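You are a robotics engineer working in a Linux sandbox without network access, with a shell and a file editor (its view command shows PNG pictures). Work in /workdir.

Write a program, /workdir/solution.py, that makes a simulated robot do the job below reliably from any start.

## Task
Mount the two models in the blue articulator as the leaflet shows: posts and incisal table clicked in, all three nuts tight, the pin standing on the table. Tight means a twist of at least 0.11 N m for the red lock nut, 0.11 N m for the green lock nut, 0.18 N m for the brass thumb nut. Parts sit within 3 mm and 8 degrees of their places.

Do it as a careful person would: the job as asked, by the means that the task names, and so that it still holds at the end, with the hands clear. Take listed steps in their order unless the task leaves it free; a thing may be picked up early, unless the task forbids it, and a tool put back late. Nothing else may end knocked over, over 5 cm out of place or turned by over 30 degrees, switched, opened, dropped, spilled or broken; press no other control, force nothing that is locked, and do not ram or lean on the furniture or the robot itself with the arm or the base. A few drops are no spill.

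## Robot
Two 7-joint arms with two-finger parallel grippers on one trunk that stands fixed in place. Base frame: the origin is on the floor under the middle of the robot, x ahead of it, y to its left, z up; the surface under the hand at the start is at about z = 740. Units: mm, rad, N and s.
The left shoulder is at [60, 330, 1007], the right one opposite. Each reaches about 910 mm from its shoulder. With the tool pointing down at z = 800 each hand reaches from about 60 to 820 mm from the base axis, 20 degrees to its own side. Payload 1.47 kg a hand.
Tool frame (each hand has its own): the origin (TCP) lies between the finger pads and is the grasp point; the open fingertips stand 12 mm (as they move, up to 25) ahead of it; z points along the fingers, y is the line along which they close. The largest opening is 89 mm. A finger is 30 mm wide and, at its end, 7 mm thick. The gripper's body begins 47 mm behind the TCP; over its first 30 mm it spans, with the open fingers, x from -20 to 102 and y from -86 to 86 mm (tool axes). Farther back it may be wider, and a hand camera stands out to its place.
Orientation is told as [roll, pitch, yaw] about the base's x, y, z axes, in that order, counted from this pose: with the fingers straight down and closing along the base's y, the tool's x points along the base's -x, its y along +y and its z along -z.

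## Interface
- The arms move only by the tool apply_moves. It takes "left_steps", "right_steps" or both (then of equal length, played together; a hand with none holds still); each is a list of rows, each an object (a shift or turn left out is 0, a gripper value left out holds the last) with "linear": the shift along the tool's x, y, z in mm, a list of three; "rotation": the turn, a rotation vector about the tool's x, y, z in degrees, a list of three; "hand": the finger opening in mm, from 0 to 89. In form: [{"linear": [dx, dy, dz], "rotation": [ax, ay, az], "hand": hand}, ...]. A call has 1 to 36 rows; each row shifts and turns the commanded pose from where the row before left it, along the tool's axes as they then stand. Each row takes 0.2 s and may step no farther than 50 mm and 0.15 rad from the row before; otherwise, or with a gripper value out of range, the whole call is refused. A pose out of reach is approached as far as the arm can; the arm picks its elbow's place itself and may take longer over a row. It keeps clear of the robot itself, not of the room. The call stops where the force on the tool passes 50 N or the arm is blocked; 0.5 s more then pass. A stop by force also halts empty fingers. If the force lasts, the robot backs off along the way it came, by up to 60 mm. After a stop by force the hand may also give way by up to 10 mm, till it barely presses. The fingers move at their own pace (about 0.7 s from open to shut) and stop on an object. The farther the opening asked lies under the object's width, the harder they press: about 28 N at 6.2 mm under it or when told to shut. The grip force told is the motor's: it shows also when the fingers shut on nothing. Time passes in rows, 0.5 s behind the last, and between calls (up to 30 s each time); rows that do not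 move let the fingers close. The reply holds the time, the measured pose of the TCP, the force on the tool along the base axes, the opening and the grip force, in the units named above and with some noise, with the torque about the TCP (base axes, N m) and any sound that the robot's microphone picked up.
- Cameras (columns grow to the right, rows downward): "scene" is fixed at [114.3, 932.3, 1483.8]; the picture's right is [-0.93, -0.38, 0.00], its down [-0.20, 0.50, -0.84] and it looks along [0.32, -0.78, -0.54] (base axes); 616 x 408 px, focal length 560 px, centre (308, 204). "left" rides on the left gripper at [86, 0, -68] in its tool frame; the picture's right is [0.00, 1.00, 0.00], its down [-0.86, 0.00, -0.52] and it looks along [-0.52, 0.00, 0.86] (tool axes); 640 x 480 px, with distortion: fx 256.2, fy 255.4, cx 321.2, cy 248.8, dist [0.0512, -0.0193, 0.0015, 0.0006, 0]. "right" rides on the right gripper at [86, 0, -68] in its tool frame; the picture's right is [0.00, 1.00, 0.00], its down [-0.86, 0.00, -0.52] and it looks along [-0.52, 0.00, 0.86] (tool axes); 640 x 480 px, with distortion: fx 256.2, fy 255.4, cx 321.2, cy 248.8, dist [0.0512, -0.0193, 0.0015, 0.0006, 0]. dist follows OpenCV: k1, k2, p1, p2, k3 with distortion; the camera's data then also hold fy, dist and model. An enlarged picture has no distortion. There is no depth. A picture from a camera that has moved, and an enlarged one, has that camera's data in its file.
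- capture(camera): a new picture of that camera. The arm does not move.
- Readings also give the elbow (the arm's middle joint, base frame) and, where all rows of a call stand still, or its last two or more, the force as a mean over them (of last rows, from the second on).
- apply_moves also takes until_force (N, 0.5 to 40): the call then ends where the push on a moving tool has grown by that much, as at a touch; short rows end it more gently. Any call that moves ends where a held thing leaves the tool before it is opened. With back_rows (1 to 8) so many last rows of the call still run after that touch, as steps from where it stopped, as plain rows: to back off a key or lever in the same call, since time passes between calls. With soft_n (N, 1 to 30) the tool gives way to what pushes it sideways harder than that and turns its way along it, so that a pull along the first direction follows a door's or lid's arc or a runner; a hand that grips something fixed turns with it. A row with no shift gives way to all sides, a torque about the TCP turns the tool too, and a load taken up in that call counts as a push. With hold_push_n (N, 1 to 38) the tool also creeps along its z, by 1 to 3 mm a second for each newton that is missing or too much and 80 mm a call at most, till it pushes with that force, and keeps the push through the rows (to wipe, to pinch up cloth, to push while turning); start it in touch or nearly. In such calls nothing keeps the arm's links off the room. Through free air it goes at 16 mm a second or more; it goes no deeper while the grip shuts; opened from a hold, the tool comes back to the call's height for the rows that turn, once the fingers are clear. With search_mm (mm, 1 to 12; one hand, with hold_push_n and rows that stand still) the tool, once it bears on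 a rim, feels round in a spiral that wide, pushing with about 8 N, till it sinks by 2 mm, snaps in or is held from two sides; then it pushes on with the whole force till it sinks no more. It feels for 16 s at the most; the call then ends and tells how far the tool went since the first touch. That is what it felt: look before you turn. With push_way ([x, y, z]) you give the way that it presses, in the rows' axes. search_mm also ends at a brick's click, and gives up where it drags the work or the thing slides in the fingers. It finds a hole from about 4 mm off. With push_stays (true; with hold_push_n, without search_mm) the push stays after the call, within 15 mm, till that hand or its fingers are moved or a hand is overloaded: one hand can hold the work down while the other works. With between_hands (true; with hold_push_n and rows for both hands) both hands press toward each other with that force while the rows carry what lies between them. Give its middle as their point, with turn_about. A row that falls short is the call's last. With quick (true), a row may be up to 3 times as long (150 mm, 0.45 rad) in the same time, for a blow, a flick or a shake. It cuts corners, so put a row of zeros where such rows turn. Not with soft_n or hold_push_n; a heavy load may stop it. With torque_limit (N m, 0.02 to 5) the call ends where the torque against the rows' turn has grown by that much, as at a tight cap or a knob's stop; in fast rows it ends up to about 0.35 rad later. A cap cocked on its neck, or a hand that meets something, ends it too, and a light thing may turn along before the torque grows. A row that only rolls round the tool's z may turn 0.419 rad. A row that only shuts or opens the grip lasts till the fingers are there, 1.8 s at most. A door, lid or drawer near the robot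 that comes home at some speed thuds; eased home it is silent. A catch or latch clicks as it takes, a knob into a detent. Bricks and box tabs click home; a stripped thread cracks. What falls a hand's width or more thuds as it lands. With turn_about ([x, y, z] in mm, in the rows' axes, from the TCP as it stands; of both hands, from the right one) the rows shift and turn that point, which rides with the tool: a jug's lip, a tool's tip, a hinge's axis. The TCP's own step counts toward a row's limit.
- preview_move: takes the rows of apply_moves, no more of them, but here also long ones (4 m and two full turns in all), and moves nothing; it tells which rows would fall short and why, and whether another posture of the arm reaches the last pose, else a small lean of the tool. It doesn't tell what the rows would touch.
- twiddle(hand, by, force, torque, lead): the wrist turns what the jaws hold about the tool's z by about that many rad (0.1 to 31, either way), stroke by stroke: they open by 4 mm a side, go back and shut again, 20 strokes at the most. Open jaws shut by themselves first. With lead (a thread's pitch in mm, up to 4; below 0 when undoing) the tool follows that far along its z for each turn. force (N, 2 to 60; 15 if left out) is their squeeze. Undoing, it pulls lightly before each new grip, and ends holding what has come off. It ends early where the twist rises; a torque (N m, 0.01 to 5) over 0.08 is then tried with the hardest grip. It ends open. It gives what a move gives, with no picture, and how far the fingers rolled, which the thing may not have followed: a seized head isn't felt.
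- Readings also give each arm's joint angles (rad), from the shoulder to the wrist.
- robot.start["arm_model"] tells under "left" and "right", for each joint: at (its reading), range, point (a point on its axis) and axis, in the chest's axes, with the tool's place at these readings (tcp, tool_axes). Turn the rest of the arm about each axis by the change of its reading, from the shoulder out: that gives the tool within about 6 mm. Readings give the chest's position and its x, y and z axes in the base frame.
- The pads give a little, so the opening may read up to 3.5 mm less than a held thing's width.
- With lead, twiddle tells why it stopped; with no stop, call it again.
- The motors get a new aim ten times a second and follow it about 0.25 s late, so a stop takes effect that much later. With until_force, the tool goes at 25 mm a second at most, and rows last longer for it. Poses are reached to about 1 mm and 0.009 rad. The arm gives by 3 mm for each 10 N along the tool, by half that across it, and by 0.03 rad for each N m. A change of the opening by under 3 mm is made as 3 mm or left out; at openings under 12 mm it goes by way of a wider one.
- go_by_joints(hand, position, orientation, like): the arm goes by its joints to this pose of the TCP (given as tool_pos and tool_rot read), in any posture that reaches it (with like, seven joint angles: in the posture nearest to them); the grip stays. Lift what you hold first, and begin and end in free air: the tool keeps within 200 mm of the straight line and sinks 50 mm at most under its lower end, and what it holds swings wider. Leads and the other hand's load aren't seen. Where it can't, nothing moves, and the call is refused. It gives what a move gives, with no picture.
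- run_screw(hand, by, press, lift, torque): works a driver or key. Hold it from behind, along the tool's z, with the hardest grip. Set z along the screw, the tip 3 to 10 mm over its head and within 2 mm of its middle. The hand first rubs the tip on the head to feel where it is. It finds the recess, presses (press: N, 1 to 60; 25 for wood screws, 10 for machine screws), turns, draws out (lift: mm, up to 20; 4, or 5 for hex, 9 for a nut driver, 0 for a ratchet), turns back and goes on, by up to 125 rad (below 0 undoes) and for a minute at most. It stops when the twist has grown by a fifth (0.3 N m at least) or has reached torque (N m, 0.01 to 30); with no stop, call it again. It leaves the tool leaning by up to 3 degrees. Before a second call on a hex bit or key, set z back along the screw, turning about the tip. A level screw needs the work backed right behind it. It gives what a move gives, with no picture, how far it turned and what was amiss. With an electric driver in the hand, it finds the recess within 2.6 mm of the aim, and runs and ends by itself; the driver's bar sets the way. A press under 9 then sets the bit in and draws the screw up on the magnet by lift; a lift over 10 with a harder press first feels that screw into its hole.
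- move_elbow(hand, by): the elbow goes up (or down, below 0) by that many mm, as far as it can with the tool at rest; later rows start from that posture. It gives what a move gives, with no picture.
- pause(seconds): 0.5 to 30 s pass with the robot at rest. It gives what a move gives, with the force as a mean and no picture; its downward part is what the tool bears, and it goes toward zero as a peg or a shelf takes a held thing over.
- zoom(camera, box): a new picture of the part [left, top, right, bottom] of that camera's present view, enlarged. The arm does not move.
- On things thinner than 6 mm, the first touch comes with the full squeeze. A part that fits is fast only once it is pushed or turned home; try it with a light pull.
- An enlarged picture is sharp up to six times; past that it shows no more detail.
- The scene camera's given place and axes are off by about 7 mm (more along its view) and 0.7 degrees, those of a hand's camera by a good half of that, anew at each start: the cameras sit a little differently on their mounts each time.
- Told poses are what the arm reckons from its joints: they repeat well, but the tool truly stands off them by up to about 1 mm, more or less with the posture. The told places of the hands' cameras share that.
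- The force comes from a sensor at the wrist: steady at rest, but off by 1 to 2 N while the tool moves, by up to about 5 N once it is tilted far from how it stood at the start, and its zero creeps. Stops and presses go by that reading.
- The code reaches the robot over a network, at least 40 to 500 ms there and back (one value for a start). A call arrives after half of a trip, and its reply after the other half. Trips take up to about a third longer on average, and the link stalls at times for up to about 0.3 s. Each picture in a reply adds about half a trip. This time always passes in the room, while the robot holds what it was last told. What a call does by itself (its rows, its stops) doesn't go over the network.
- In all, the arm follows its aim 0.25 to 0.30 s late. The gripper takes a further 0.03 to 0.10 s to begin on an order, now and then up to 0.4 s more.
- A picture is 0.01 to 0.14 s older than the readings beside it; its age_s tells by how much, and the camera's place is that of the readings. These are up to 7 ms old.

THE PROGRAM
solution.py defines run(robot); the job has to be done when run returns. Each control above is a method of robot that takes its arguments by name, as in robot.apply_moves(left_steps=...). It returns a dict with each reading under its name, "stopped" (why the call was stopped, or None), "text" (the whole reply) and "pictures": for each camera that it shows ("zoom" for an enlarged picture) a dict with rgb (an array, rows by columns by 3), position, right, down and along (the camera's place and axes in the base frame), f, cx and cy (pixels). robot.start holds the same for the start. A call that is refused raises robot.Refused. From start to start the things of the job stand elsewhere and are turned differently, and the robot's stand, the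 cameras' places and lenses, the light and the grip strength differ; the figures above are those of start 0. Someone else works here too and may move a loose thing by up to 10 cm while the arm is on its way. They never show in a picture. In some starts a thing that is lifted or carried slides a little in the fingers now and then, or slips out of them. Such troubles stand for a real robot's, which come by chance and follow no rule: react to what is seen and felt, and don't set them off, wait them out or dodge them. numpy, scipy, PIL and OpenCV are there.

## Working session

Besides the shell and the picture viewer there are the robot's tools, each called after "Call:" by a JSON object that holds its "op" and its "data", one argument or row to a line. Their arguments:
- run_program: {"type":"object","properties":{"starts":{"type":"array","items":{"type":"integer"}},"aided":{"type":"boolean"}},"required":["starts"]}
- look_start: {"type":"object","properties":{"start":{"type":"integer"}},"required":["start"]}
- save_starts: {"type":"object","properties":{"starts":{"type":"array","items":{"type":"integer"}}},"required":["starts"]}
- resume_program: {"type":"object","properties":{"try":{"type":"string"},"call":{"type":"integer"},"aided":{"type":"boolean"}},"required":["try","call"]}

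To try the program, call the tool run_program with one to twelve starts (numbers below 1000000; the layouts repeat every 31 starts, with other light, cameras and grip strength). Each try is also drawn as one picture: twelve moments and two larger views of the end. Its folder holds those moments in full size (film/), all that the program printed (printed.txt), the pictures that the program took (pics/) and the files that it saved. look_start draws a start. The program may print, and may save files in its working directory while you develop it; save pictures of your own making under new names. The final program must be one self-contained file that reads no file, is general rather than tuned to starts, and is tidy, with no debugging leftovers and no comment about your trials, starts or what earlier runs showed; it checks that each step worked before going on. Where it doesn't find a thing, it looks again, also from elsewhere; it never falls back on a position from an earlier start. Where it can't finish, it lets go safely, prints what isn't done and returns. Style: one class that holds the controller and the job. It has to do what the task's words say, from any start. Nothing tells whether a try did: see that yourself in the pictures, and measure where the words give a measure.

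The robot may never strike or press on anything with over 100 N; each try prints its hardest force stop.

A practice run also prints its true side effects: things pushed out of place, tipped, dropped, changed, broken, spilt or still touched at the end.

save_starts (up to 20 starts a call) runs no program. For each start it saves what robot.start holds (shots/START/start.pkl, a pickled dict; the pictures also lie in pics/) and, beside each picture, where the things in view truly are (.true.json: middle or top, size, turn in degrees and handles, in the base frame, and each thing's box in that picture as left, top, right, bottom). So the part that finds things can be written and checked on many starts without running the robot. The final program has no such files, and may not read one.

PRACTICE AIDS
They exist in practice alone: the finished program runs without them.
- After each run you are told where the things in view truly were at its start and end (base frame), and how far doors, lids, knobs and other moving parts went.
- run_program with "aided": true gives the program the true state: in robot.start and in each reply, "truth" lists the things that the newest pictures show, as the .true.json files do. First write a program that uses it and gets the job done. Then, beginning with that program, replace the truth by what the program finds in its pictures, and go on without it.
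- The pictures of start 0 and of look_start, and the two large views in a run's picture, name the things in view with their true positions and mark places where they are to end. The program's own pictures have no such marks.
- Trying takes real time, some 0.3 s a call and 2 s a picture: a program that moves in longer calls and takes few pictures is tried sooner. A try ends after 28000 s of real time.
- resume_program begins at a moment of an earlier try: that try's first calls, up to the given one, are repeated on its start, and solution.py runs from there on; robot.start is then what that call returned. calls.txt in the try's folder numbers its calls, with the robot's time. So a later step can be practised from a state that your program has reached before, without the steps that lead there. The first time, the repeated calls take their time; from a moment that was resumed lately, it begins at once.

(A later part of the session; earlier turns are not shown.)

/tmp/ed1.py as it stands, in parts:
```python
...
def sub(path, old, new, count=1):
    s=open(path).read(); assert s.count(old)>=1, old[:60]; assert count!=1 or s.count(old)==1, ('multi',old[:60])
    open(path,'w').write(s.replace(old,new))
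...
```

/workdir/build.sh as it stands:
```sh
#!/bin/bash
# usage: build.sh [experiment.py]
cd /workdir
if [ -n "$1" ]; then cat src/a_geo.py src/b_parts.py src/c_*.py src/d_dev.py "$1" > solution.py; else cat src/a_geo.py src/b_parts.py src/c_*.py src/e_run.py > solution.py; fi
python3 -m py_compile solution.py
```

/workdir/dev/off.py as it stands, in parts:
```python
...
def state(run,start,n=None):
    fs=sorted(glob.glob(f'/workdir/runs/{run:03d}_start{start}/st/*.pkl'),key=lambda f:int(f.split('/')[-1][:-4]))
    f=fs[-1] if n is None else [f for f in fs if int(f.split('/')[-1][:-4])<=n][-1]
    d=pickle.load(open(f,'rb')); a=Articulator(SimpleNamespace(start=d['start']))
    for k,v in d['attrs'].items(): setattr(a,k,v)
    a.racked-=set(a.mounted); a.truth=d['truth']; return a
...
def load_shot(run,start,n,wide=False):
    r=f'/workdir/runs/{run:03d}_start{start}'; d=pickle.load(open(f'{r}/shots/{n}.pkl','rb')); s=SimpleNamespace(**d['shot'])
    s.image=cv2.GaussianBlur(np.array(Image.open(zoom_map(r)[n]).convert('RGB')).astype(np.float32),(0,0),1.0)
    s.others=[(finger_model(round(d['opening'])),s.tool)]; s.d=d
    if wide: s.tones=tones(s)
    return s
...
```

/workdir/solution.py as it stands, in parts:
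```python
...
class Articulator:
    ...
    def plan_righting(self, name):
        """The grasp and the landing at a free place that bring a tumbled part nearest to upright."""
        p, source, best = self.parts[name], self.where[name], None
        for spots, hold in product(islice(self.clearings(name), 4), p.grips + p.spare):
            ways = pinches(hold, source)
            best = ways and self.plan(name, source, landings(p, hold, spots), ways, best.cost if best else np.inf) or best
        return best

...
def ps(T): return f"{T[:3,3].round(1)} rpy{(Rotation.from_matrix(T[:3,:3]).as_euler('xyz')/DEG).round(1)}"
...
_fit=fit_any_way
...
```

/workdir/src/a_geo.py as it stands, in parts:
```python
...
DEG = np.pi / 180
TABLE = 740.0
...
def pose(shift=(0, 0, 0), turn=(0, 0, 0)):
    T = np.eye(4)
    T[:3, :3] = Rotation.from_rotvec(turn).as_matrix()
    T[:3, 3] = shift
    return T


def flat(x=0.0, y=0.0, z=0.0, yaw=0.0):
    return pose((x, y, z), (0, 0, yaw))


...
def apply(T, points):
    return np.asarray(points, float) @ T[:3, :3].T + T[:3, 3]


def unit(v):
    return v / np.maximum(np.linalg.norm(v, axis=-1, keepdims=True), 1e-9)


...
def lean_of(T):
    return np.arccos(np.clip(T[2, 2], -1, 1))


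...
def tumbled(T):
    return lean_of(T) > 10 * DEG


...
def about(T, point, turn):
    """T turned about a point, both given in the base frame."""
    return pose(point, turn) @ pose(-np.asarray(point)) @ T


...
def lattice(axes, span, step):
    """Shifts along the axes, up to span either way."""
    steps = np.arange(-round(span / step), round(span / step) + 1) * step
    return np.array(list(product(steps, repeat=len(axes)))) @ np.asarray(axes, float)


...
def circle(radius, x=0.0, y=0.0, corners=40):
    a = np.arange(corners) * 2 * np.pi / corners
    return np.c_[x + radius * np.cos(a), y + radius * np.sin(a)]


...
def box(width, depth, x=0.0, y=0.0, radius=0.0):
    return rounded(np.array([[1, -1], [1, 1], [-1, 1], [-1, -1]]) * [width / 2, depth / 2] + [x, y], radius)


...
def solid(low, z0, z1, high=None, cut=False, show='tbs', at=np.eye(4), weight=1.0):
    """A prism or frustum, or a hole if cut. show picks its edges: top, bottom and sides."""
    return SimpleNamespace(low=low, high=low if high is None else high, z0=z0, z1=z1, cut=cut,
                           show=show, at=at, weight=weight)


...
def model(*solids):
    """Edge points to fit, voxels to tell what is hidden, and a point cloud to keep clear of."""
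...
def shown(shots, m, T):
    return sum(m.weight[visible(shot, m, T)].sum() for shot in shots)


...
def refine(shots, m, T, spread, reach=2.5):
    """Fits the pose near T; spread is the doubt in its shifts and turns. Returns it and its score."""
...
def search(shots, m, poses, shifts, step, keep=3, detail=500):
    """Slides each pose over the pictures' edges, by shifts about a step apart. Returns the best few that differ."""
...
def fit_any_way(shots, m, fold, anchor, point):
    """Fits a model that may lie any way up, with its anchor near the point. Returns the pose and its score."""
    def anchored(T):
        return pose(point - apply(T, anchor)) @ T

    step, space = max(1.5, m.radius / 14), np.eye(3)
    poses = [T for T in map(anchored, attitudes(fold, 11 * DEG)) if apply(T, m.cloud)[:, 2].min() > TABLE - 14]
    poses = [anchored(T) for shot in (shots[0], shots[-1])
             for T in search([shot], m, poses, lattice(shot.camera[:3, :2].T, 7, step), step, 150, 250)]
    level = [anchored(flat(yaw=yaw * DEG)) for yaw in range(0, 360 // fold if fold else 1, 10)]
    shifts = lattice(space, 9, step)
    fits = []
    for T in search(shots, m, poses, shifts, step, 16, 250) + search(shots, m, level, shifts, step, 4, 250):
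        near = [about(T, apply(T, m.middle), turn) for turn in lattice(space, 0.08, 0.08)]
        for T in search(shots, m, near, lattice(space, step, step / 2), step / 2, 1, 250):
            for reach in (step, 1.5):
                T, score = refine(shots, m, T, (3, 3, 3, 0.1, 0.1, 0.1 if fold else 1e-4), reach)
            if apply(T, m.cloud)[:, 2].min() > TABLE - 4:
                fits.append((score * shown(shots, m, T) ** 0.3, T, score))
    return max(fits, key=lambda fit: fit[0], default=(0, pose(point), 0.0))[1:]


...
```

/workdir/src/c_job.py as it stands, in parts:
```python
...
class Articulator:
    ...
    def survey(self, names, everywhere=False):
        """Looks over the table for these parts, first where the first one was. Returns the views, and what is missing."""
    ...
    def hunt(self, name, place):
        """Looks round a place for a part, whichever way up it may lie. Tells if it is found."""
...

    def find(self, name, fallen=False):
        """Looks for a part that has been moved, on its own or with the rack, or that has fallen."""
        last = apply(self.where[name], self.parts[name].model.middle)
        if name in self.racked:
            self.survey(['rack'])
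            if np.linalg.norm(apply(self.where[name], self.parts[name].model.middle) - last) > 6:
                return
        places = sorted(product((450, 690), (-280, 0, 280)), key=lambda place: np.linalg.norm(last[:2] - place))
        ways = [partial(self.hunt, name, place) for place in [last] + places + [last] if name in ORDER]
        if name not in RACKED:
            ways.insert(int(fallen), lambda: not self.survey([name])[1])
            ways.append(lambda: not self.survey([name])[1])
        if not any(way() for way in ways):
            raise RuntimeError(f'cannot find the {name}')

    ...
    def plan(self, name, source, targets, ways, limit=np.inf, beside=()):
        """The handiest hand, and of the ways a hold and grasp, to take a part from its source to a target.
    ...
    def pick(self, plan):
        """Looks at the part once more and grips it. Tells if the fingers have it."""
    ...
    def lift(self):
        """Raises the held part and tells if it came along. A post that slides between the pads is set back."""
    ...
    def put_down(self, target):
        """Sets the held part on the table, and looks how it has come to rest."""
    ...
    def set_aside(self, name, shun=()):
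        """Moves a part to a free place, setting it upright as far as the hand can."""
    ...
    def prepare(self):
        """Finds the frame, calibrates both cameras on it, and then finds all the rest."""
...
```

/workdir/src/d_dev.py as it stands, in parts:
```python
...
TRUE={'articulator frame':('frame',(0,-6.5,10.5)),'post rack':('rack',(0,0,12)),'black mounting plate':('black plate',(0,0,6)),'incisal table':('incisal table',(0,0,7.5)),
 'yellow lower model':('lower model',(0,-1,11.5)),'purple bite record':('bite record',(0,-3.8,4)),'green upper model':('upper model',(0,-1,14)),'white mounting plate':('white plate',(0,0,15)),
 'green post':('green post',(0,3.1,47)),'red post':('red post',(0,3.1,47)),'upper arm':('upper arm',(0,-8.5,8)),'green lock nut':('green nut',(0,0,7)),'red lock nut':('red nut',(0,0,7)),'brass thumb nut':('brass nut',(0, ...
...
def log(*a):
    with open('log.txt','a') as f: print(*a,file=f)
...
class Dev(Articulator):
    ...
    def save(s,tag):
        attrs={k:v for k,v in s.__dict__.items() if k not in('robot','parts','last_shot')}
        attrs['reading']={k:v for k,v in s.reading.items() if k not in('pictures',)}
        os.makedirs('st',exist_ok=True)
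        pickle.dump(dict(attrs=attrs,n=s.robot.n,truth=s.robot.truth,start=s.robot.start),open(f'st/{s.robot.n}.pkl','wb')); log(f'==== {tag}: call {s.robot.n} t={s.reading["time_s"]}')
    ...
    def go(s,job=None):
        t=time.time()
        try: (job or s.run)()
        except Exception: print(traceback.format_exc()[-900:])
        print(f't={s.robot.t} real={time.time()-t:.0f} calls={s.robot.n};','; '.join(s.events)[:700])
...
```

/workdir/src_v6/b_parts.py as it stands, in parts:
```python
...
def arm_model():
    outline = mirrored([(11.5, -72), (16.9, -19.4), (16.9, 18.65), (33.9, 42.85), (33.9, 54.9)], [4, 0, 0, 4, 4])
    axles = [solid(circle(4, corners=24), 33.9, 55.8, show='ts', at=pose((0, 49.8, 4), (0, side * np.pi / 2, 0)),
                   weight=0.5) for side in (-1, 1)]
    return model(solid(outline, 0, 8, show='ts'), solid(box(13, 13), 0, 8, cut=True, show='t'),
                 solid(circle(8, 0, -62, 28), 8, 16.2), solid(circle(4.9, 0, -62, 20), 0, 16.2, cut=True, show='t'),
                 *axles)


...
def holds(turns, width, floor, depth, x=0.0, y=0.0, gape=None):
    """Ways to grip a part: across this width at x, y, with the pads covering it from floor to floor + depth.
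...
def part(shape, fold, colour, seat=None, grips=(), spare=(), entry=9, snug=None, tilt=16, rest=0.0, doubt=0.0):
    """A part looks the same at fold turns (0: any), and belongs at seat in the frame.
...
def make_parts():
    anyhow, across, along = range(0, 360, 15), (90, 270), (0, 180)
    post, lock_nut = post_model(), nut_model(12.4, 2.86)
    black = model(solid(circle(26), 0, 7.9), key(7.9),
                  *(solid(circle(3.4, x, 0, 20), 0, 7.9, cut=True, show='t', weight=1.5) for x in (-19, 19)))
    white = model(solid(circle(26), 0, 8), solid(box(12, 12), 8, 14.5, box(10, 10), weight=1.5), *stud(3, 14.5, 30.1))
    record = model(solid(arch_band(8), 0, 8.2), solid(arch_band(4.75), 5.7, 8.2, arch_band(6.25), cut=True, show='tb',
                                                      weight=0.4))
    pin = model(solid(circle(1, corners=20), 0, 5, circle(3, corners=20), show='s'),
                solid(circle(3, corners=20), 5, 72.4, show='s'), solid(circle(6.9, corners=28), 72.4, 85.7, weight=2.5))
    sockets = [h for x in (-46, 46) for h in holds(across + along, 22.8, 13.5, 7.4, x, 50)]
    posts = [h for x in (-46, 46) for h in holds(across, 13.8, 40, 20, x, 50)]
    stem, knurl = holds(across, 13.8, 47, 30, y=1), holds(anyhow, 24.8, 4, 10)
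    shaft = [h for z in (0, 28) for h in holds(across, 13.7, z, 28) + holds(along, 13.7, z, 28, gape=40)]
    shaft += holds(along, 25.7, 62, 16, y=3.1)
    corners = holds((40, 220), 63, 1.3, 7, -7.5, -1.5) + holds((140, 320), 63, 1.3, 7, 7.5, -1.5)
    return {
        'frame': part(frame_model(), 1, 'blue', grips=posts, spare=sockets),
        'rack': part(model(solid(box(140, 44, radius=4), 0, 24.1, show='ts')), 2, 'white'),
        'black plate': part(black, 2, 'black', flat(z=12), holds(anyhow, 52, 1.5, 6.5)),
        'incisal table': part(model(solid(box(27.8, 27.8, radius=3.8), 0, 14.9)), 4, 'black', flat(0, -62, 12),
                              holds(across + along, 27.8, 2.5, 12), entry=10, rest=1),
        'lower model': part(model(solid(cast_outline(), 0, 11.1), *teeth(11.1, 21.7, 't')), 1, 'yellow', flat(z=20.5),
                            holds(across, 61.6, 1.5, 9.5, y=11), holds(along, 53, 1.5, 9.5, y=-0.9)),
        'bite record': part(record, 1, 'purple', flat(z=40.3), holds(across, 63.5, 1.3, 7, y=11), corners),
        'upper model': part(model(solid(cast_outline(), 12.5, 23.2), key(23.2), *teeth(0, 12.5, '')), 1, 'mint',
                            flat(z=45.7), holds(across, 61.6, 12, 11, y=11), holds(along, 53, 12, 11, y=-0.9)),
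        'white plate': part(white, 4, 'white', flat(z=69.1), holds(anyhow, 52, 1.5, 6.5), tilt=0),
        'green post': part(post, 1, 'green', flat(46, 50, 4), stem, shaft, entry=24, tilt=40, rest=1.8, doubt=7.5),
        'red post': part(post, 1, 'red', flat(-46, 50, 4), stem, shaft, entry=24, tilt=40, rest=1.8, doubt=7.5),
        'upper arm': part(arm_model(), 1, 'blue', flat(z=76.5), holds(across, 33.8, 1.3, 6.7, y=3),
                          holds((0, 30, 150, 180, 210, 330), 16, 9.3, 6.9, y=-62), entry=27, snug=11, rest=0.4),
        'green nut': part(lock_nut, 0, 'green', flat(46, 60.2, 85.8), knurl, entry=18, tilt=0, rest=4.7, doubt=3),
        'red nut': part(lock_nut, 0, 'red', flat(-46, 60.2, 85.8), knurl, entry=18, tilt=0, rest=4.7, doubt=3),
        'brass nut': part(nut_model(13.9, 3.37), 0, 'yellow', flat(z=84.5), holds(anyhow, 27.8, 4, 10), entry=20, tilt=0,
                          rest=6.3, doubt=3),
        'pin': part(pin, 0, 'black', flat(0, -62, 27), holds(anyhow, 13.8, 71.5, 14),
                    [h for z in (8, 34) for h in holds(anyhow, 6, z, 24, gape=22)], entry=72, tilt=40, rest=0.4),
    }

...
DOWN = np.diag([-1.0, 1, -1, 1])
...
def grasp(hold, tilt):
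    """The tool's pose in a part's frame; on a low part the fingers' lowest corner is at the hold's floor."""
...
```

View /tmp/m.png

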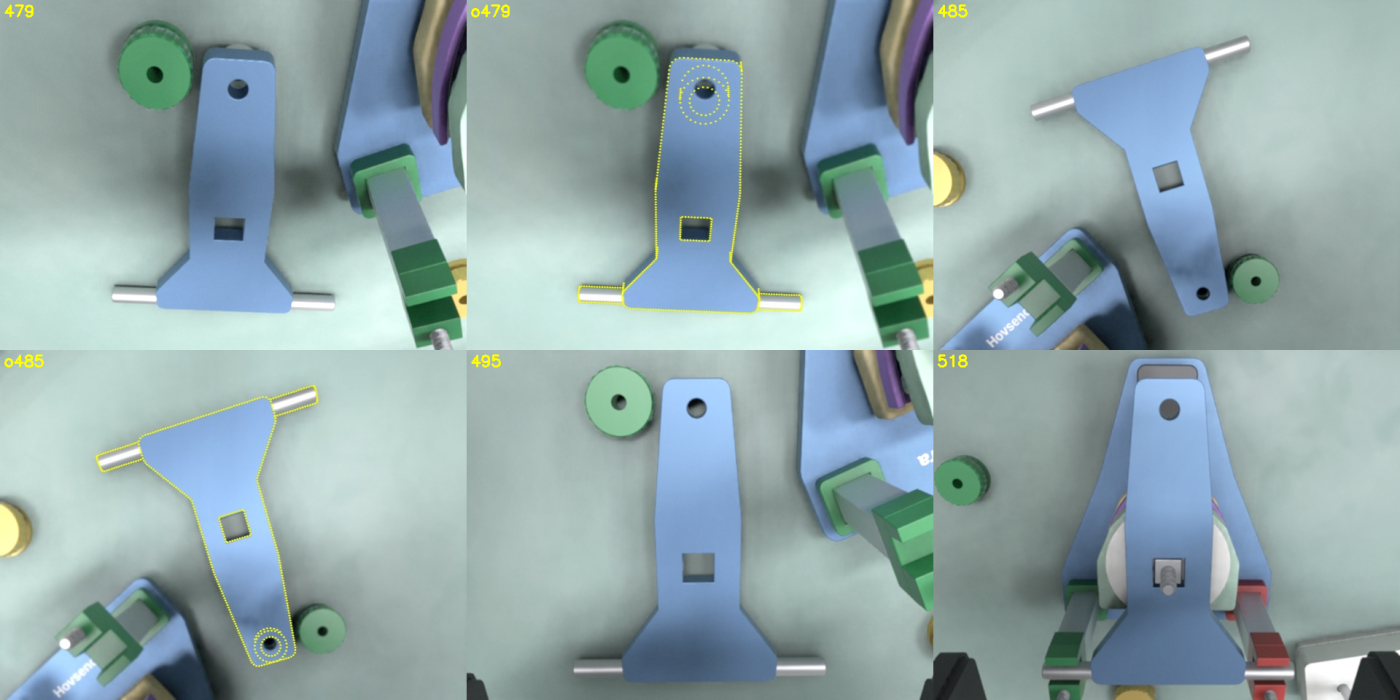

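```bash
cd /workdir; sed -n 143,342p src/a_geo.py; cat dev/drop.py
```

```text
def solid(low, z0, z1, high=None, cut=False, show='tbs', at=np.eye(4), weight=1.0):
    """A prism or frustum, or a hole if cut. show picks its edges: top, bottom and sides."""
    return SimpleNamespace(low=low, high=low if high is None else high, z0=z0, z1=z1, cut=cut,
                           show=show, at=at, weight=weight)


def solid_edges(s, spacing=1.3):
    """Points along a solid's edges, each with its tangent and the normals of its two faces."""
    n = len(s.low)
    low, high = np.c_[s.low, np.full(n, s.z0)], np.c_[s.high, np.full(n, s.z1)]
    low_next, high_next, up = np.roll(low, -1, 0), np.roll(high, -1, 0), np.tile([0, 0, 1.0], (n, 1))
    side = unit(np.cross(low_next - low, high - low)) * (-1 if s.cut else 1)
    before, always = np.roll(side, 1, 0), np.ones(n, bool)
    kinds = {'t': (high, high_next, side, up, side + up, always),
             'b': (low, low_next, side, -up, side + up, always),
             's': (low, high, side, before, side + before, (side * before).sum(1) < 0.6)}
    a, b, face1, face2, out, sharp = (np.concatenate(c) for c in zip(*(kinds[k] for k in s.show)))
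    length = np.linalg.norm(b - a, axis=1)
    counts = np.maximum(1, np.round(length / spacing)).astype(int)
    i = np.repeat(np.arange(len(a)), counts)
    t = np.concatenate([(np.arange(k) + 0.5) / k for k in counts])[:, None]
    R = s.at[:3, :3].T
    return (apply(s.at, a[i] * (1 - t) + b[i] * t), unit(b - a)[i] @ R, face1[i] @ R, face2[i] @ R,
            unit(out)[i] @ R, sharp[i], s.weight * np.minimum(length / counts / spacing, 1)[i])


def model(*solids):
    """Edge points to fit, voxels to tell what is hidden, and a point cloud to keep clear of."""
    m = SimpleNamespace()
    m.points, m.tangent, m.face1, m.face2, m.out, m.sharp, m.weight = (
        np.concatenate(c) for c in zip(*(solid_edges(s) for s in solids if s.show)))
    m.corners = np.concatenate([apply(s.at, np.c_[ring, np.full(len(ring), z)]) for s in solids
                                if not s.cut for ring, z in ((s.low, s.z0), (s.high, s.z1))])
    m.low, m.high = m.corners.min(0), m.corners.max(0)
    m.middle, m.radius = (m.low + m.high) / 2, np.linalg.norm(m.high - m.low) / 2
    m.voxels = np.zeros(np.ceil((m.high - m.low) / VOXEL).astype(int), bool)
    for s in solids:
        origin = np.r_[s.low, s.high].min(0)
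        size = np.ceil((np.r_[s.low, s.high].max(0) - origin) * 4).astype(int) + 1
        for z in np.arange(s.z0 + 0.15, s.z1, 0.4):
            ring = s.low + (s.high - s.low) * (z - s.z0) / (s.z1 - s.z0)
            mask = np.zeros(size[::-1], np.uint8)
            cv2.fillPoly(mask, [np.round((ring - origin) * 4).astype(np.int32)], 1)
            if not s.cut:
                mask = cv2.erode(mask, np.ones((3, 3), np.uint8), borderValue=0)
            xy = np.argwhere(mask.T) / 4 + origin
            cells = np.floor((apply(s.at, np.c_[xy, np.full(len(xy), z)]) - m.low) / VOXEL).astype(int)
            cells = cells[((cells >= 0) & (cells < m.voxels.shape)).all(1)]
            m.voxels[tuple(cells.T)] = not s.cut
    skin = np.argwhere(m.voxels & ~ndimage.binary_erosion(m.voxels))
    m.cloud = m.low + (skin[np.unique(skin // 9, axis=0, return_index=True)[1]] + 0.5) * VOXEL
    return m


def blocked(m, points, eye):
    """Which of the points the model hides from the eye, all in the model's own frame."""
    ray = unit(eye - points)
    ray[np.abs(ray) < 1e-6] = 1e-6
    a, b = (m.low - points) / ray, (m.high - points) / ray
    enter = np.maximum(np.minimum(a, b).max(1), 0)
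    leave = np.minimum(np.maximum(a, b).min(1), np.linalg.norm(eye - points, axis=1))
    hidden, k = np.zeros(len(points), bool), np.flatnonzero(leave > enter)
    if len(k):
        inside = (leave - enter)[k, None]
        t = enter[k, None] + inside * np.linspace(0, 1, int(inside.max() / 0.9) + 2)
        cells = ((points[k, None] + t[..., None] * ray[k, None] - m.low) / VOXEL).astype(int)
        cells = np.clip(cells, 0, np.array(m.voxels.shape) - 1)
        hidden[k] = m.voxels[cells[..., 0], cells[..., 1], cells[..., 2]].any(1)
    return hidden


def visible(shot, m, T, every=1):
    """Indices of the edge points that the shot shows, with its others, (model, pose) pairs, in the way."""
    eye = apply(inv(T), shot.camera[:3, 3])
    ray = unit(eye - m.points)
    facing1, facing2 = (ray * m.face1).sum(1), (ray * m.face2).sum(1)
    drawn = np.where(m.sharp, np.maximum(facing1, facing2) > 0.05, facing1 * facing2 < 0)
    k = np.flatnonzero(drawn & (np.abs((ray * m.tangent).sum(1)) < 0.95))[::every]
    k = k[~blocked(m, m.points[k] + 0.7 * m.out[k], eye)]
    for other, at in shot.others:
        k = k[~blocked(other, apply(inv(at) @ T, m.points[k] + 0.7 * m.out[k]), apply(inv(at), shot.camera[:3, 3]))]
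    return k


def shown(shots, m, T):
    return sum(m.weight[visible(shot, m, T)].sum() for shot in shots)


# ---------------------------------------------------------------- fitting models to pictures

def project(shot, points, camera=None):
    """Pixels and depths of points in an undistorted picture."""
    d = apply(inv(shot.camera if camera is None else camera), points)
    depth = np.maximum(d[..., 2], 1.0)
    return shot.f * d[..., :2] / depth[..., None] + [shot.cx, shot.cy], depth


def sample(image, pixels):
    pixels = pixels.astype(np.float32)
    return cv2.remap(image, pixels[..., 0], pixels[..., 1], cv2.INTER_LINEAR, borderMode=cv2.BORDER_REPLICATE)


def find_edges(shot, m, T, reach):
    """For each edge point in view, the three strongest colour steps across it within reach."""
    k = visible(shot, m, T)
    pixels, depth = project(shot, apply(T, m.points[k]))
    inside = (pixels > 4).all(1) & (pixels < np.array(shot.image.shape[1::-1]) - 5).all(1)
    k, pixels, scale = k[inside], pixels[inside], depth[inside] / shot.f
    if len(k) < 12:
        return None
    along = unit(project(shot, apply(T, m.points[k] + 0.2 * m.tangent[k]))[0] - pixels)
    across = along[:, ::-1] * [1, -1]
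    length = int(np.ceil(reach / np.median(scale))) + 3
    s = np.arange(-length, length + 1.0)
    line = pixels[:, None] + s[:, None] * across[:, None]
    profile = np.mean([sample(shot.image, line + a * along[:, None]) for a in (-3, -1.5, 0, 1.5, 3)], 0)
    step = np.linalg.norm(profile[:, 2:] - profile[:, :-2], axis=2)
    step /= np.sqrt(np.linalg.norm(profile.mean(1), axis=1) + 30)[:, None]
    a, b, c = step[:, :-2], step[:, 1:-1], step[:, 2:]
    peak = np.where((b >= a) & (b > c), b, 0)
    row, best = np.arange(len(k))[:, None], np.argsort(-peak, 1)[:, :3]
    fine = np.clip(0.5 * (a - c)[row, best] / np.minimum((a - 2 * b + c)[row, best], -1e-6), -0.5, 0.5)
    g = peak[row, best]
    return SimpleNamespace(shot=shot, points=m.points[k], weight=m.weight[k], across=across, scale=scale,
                           at=(pixels * across).sum(1)[:, None] + s[2:-2][best] + fine,
                           strength=g ** 2 / (g ** 2 + 0.2) * np.sqrt(g / np.maximum(g[:, :1], 1e-6)))


def edge_errors(edges, T, camera=None):
    pixels = project(edges.shot, apply(T, edges.points), camera)[0]
    return ((pixels * edges.across).sum(1)[:, None] - edges.at) * edges.scale[:, None]


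def solve(errors, edges, x, spread, tolerance):
    """Robust step on the unknowns x, held to zero by their spread. Also tells the share of edges met."""
    now = errors(x)
    slope = np.stack([(errors(x + 1e-3 * d) - now)[:, 0] / 1e-3 for d in np.diag(spread)], 1)
    strength, weight = np.concatenate([e.strength for e in edges]), np.concatenate([e.weight for e in edges])
    row, step = np.arange(len(now)), np.zeros(len(x))
    for _ in range(10):
        match = strength / (1 + ((now + (slope @ step)[:, None]) / tolerance) ** 2) ** 2
        best = match.argmax(1)
        w = match[row, best] * weight / 0.4 ** 2
        step = -np.linalg.solve(slope.T @ (slope * w[:, None]) + np.eye(len(x)),
                                slope.T @ (w * now[row, best]) + x / spread)
    return x + step * spread, match[row, best] @ weight / weight.sum()


def refine(shots, m, T, spread, reach=2.5):
    """Fits the pose near T; spread is the doubt in its shifts and turns. Returns it and its score."""
    def moved(x):
        return T @ pose(m.middle) @ pose(x[:3], x[3:]) @ pose(-m.middle)

    x, score = np.zeros(6), 0.0
    finest = max(0.7, 2.2 * project(shots[0], apply(T, m.middle))[1] / shots[0].f)
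    for width in np.maximum([reach, 0.6 * reach, 0.4 * reach, 0, 0], finest):
        edges = list(filter(None, (find_edges(shot, m, moved(x), width) for shot in shots)))
        if not edges:
            return T, 0.0
        x, score = solve(lambda y: np.concatenate([edge_errors(e, moved(y)) for e in edges]), edges, x,
                         np.array(spread), 0.4 * width)
    return moved(x), score


def edge_maps(shot, shrink):
    """How clearly an edge of each of eight directions passes near each pixel of the shrunk picture."""
    image = cv2.resize(shot.image, None, fx=shrink, fy=shrink, interpolation=cv2.INTER_AREA)
    dx, dy = cv2.Sobel(image, -1, 1, 0) / 4, cv2.Sobel(image, -1, 0, 1) / 4
    level = np.linalg.norm(cv2.blur(image, (3, 3)), axis=2) + 30
    steps = [np.linalg.norm(dx * np.cos(a) + dy * np.sin(a), axis=2) for a in np.arange(8) * np.pi / 8]
    maps = []
    for k in range(8):
        g = np.maximum(steps[k] - 1.3 * steps[k - 4], 0) ** 2 / level
        g = g / (g + 0.6)
        maps.append(0.5 * (cv2.GaussianBlur(g, (0, 0), 0.8) + cv2.dilate(g, np.ones((3, 3), np.uint8))))
    return np.pad(maps, ((0, 0), (1, 1), (1, 1)))


def search(shots, m, poses, shifts, step, keep=3, detail=500):
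    """Slides each pose over the pictures' edges, by shifts about a step apart. Returns the best few that differ."""
    shrinks = [min(1.0, 1.3 * project(shot, apply(poses[0], m.middle))[1] / shot.f / step) for shot in shots]
    layers, found = [(shot, shrink, edge_maps(shot, shrink)) for shot, shrink in zip(shots, shrinks)], []
    for T in poses:
        met, total = np.zeros(len(shifts)), 0.0
        for shot, shrink, maps in layers:
            k = visible(shot, m, T, 1 + len(m.points) // detail)
            points = apply(T, m.points[k])
            along = project(shot, apply(T, m.points[k] + 0.2 * m.tangent[k]))[0] - project(shot, points)[0]
            direction = np.round(np.arctan2(along[:, 0], -along[:, 1]) * 8 / np.pi).astype(int) % 8
            pixels = ((project(shot, points + shifts[:, None])[0] + 0.5) * shrink + 1).astype(int)
            u, v = np.clip(pixels[..., 0], 0, maps.shape[2] - 1), np.clip(pixels[..., 1], 0, maps.shape[1] - 1)
            met, total = met + maps[direction, v, u] @ m.weight[k], total + m.weight[k].sum()
        if total > 3:
            found.append((met.max() / total ** 0.7, pose(shifts[met.argmax()]) @ T))
    best = []
    for _, T in sorted(found, key=lambda f: -f[0]):
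        if len(best) < keep and all(np.dot(gap(T, B), [1, m.radius]) > 4 * step for B in best):
            best.append(T)
    return best

class Clumsy(Dev):
    drops={}; flips=()
    def carry(s,target):
        n,h=s.held.name,s.held.hand
        if n in s.drops:
            share,tilt=s.drops.pop(n); height=max(55,s.parts[n].entry+20)
            goal=s.within_reach(h,raised(target@inv(s.held.pose),height)); A=s.aim[h].copy()
            A[:2,3]+=share*(goal-A)[:2,3]; A[2,3]=max(A[2,3]+30,goal[2,3]); s.travel(h,s.within_reach(h,A@pose(turn=(0,-tilt*DEG,0))))
            s.event(f'DROP {n} at {s.tool(h)[:3,3].round()}'); s.grip(h,89)
            s.grip(h,0)
        return Dev.carry(s,target)
    def install(s,name):
        if name in s.flips:
            s.flips.remove(name); p,S=s.parts[name],s.where[name]; best=None
            for spots in [[flat(*S[:2,3],TABLE,y*DEG) for y in range(0,360,30)]]+list(islice(s.clearings(name),3)):
                for hold in (p.grips+p.spare)[::1 if len(p.grips)<9 else 3]:
                    best=s.plan(name,S,[raised(T,35) for T in landings(p,hold,spots) if lean_of(T)>118*DEG],pinches(hold,S),best.cost if best else np.inf) or best
                if best: break
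            s.event(f'FLIP {name} {bool(best)}')
            if best and s.pick(best): s.rise(best.hand,40); s.carry(best.target); s.line(best.hand,best.target@inv(s.held.pose)); s.grip(best.hand,89); s.grip(best.hand,0); s.still_held()
            return
        return Dev.install(s,name)
def run(robot):
    d=Clumsy(robot); x=robot.start['truth'][0]['centre'][0]; k=int(x)%4
    d.drops=[{'green post':(.15,0),'red post':(.5,0),'pin':(.1,0),'red nut':(.5,30)},
             {'pin':(.3,0),'green post':(.02,0),'green nut':(.85,20)},
             {'pin':(.02,0),'red post':(.3,10),'brass nut':(.95,0)},
             {'pin':(.5,0),'green post':(.3,0),'upper arm':(.85,20)}][k]
    d.flips=[['black plate'],['red nut','white plate'],['upper arm'],['incisal table']][k]
    log('CASE',k); d.go()
```

```bash
cd /workdir; export OMP_NUM_THREADS=1; grep -h "FLIP" runs/02[69]*/log.txt | sort | uniq -c; grep -H "hunted" runs/0[2-4]*/log.txt | grep -o "^runs/[0-9_a-z]*\|rpy.*" | paste - - | grep -E "tilt (1[0-9][0-9])" | cut -c6-120 | head -30
python - <<'E'
exec(open('/tmp/ed1.py').read())
p='/workdir/src/a_geo.py'
sub(p,'''show picks its edges: top, bottom and sides."""''','''show picks its edges: top, bottom, sides, and those seen from underneath."""''')
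sub(p,'''             's': (low, high''','''             'u': (low, low_next, -up, -up, side - up, always),
             's': (low, high''')
sub(p,'''    step, space = max(1.5, m.radius / 14), np.eye(3)
''','''    def polished(T):
        near = [about(T, apply(T, m.middle), turn) for turn in lattice(space, 0.08, 0.08)]
        for T in search(shots, m, near, lattice(space, step, step / 2), step / 2, 1, 250):
            for reach in (step, 1.5):
                T, score = refine(shots, m, T, (3, 3, 3, 0.1, 0.1, 0.1 if fold else 1e-4), reach)
            if apply(T, m.cloud)[:, 2].min() > TABLE - 4:
                return score * shown(shots, m, T) ** 0.3, T, score
        return 0.0, T, 0.0

    step, space = max(1.5, m.radius / 14), np.eye(3)
''')
s=open(p).read(); i=s.index("    fits = []\n    for T in search(shots, m, poses, shifts"); j=s.index("\n\n# ---",i)
s=s[:i]+'''    starts = search(shots, m, poses, shifts, step, 16, 250) + search(shots, m, level, shifts, step, 4, 250)
    best = max(map(polished, starts or level), key=lambda fit: fit[0])
    overturned = [about(best[1], apply(best[1], m.cloud.mean(0)), np.pi * axis) for axis in best[1][:3, :2].T]
    return max([best, *map(polished, overturned)], key=lambda fit: fit[0])[1:]
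'''+s[j:]
open(p,'w').write(s)
p='/workdir/src/b_parts.py'
sub(p,'''    return model(solid(outline, 0, 8, show='ts'), solid(box(13, 13), 0, 8, cut=True, show='t'),
                 solid(circle(8, 0, -62, 28), 8, 16.2), solid(circle(4.9, 0, -62, 20), 0, 16.2, cut=True, show='t'),
                 *axles)''','''    return model(solid(outline, 0, 8, show='tsu'), solid(box(13, 13), 0, 8, cut=True, show='tu'),
                 solid(circle(8, 0, -62, 28), 8, 16.2), solid(circle(4.9, 0, -62, 20), 8, 16.2, cut=True, show='t'),
                 solid(circle(3.4, 0, -62, 20), 0, 8, cut=True, show='u'), *axles)''')
E
./build.sh dev/full.py
cat > /tmp/v4.py <<'E'
import sys,time; sys.path.insert(0,'/workdir/dev')
from off import *
import solution
a=state(46,132,466); p=a.parts['upper arm']
shots=[load_shot(46,132,n) for n in (479,481,483,485,487)]; point=np.array([676,-242,753.])
shots.sort(key=lambda shot: unit(point - shot.camera[:3, 3])[2])
t=time.time(); T,s=solution._fit(shots,p.model,p.fold,p.head,point); print(ps(T),s,shown(shots,p.model,T),time.time()-t)
U=about(T,apply(T,(0,0,4)),np.pi*T[:3,1]); U,s=refine(shots,p.model,U,(3,3,3,.1,.1,.1),1.5); print(ps(U),s,shown(shots,p.model,U))
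a.where['upper arm']=T; a.held=None
for k in range(3):
    pl=a.plan_righting('upper arm')
    if not pl: print('no plan'); break
    print(pl.hand,pl.hold,f'cost {pl.cost:.0f} hand lean {lean_of(a.where["upper arm"]@pl.grasp@DOWN)/DEG:.0f} target',ps(pl.target),lean_of(pl.target)/DEG); break
E
python /tmp/v4.py
```

```text
      1 !! FLIP bite record True
      2 !! FLIP black plate False
      3 !! FLIP incisal table False
      1 !! FLIP lower model True
      1 !! FLIP red nut False
      1 !! FLIP upper arm True
      1 !! FLIP upper model True
      3 !! FLIP white plate False
024_start35	rpy[145.6 -27.9 -78.8]  err[-0.  -0.8  0.9] 5 tilt 137 real 47
026_start64	rpy[ 0.   0.  -8.6]  err[  6.5  30.3 -32. ] 172 tilt 104 real 66
026_start69	rpy[-179.7    0.1 -155.8]  err[ 0.1  0.5 -0.1] -180 tilt 180 real 66
026_start69	rpy[ 5.6 -9.9 57.7]  err[-1.1 -0.4  0. ] -179 tilt 168 real 56
026_start69	rpy[ 0.   0.  60.5]  err[-1.2  1.  -4. ] -180 tilt 172 real 57
029_start70	rpy[-101.8  -11.2  -27.7]  err[-0.4  1.2  0.1] -137 tilt 102 real 77
037_start71	rpy[-179.3    0.6  -95.3]  err[-0.2 -0.1  0.3] tilt 180 real 61
046_start132	rpy[  -4.2    0.2 -110.4]  err[ 0.8 -0.2  7.2] 180 tilt 176 real 50
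[ 680.8 -245.2  751.6] rpy[-175.8   -0.1   69.6] 0.6786544290358266 2313.067534784199 9.742557287216187
[ 680.2 -245.   743.6] rpy[  -4.2    0.2 -110.4] 0.6174725266368307 2113.8815121714924
right namespace(turn=1.5707963267948966, width=33.8, floor=1.3, depth=6.7, middle=(0.0, 3, 4.65), gape=41.8) cost 340 hand lean 16 target [390.  -67.2 812.4] rpy[ 96.  -0. 180.] 96.0
```

```bash
cd /workdir; export OMP_NUM_THREADS=1; python - <<'E'
exec(open('/tmp/ed1.py').read())
p='/workdir/src/b_parts.py'
sub(p,'''        'incisal table': part(model(solid(box(27.8, 27.8, radius=3.8), 0, 14.9)), 4, 'black', flat(0, -62, 12),
                              holds(across + along, 27.8, 2.5, 12), entry=10, rest=1),
''','''        'incisal table': part(table, 4, 'black', flat(0, -62, 12), holds(across + along, 27.8, 2.5, 12), entry=10, rest=1),
''')
sub(p,'''    record = model(''','''    table = model(solid(box(27.8, 27.8, radius=3.8), 0, 14.9), solid(box(12.4, 12.4), 0, 6.5, cut=True, show='u'))
    record = model(''')
sub(p,'''                          holds((0, 30, 150, 180, 210, 330), 16, 9.3, 6.9, y=-62), entry=27, snug=11, rest=0.4),''',
'''                          front, entry=27, snug=11, rest=0.4),''')
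sub(p,'''    corners = holds(''','''    front = holds((0, 30, 150, 180, 210, 330), 16, 9.3, 6.9, y=-62) + holds(across, 29, 1.3, 6.7, y=-52)
    corners = holds(''')
p='/workdir/src/c_job.py'
sub(p,'''    def find(self, name, fallen=False):''','''    def sight(self, name, fallen):
        """Looks over the table for a standing part. A fallen one may only seem to stand, so it is looked at all round."""
        missing = self.survey([name])[1]
        if fallen and not missing:
            self.hunt(name, self.where[name][:3, 3])
        return not missing

    def find(self, name, fallen=False):''')
sub(p,'''            ways.insert(int(fallen), lambda: not self.survey([name])[1])
            ways.append(lambda: not self.survey([name])[1])
''','''            ways.insert(int(fallen), partial(self.sight, name, fallen))
            ways.append(partial(self.sight, name, fallen))
''')
E
cat > dev/flip.py <<'E'
_drawback=drawback
def true_tilt(d,name):
    return [t.get('tilt') for n,t in d.robot.truth.items() if n in TRUE and TRUE[n][0]==name][0]
def run(robot):
    global drawback
    d=Dev(robot); out=[]
    k=int(robot.start['left_tool_pos'][0]*10)%3
    names=[['upper arm','incisal table','red nut'],['black plate','upper arm','brass nut'],['incisal table','white plate','upper arm']][k]
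    def job():
        global drawback
        d.prepare()
        for name in names:
            trace=[name]
            def note(): trace.append(f'{lean_of(d.where[name])/DEG:.0f}/{true_tilt(d,name)}')
            drawback=lambda p,T:_drawback(p,pose(turn=(np.pi,0,0))@T)
            for _ in range(4):
                if lean_of(d.where[name])>125*DEG: break
                d.save('flip '+name); plan=d.plan_righting(name)
                if not plan: trace.append('noplan'); break
                if d.pick(plan) and d.lift(): d.put_down(plan.target)
                note()
            drawback=_drawback; trace.append('|')
            for _ in range(7):
                if not tumbled(d.where[name]): break
                d.save('right '+name); d.set_aside(name); note()
            out.append(' '.join(trace)); log('TRACE',out[-1])
    d.go(lambda:(job(),d.events.clear())); print('; '.join(out))
E
./build.sh dev/flip.py; cat > /tmp/v5.py <<'E'
import sys,time; sys.path.insert(0,'/workdir/dev')
from off import *
a=state(46,132,466); a.held=None
for T in (pose((680.8,-245.2,751.6),Rotation.from_euler('xyz',[-175.8,-0.1,69.6],degrees=True).as_rotvec()),)+tuple(pose((450,-330,751.6),Rotation.from_euler('xyz',[-175.8,-0.1,y],degrees=True).as_rotvec()) for y in (0,90,180,270)):
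    a.where['upper arm']=T; t=time.time(); pl=a.plan_righting('upper arm')
    print(pl and (pl.hand,pl.hold.middle,f'cost {pl.cost:.0f} hand lean {lean_of(T@pl.grasp@DOWN)/DEG:.0f} target',ps(pl.target),round(lean_of(pl.target)/DEG)),round(time.time()-t))
E
python /tmp/v5.py
```

```text
('right', (0.0, 3, 4.65), 'cost 340 hand lean 16 target', '[390.  -67.2 812.4] rpy[ 96.  -0. 180.]', 96) 3
('right', (0.0, -52, 4.65), 'cost 125 hand lean 56 target', '[391.   18.3 785.5] rpy[-56.   0.  30.]', 56) 6
('left', (0.0, -52, 4.65), 'cost 167 hand lean 50 target', '[391.8  23.1 789.3] rpy[-64.   0. 150.]', 64) 4
('right', (0.0, -52, 4.65), 'cost 124 hand lean 68 target', '[391.  -61.7 785.5] rpy[-56.   0.  30.]', 56) 5
('right', (0.0, -52, 4.65), 'cost 224 hand lean 32 target', '[390.  -65.1 792.2] rpy[-72.   0.  -0.]', 72) 3
```

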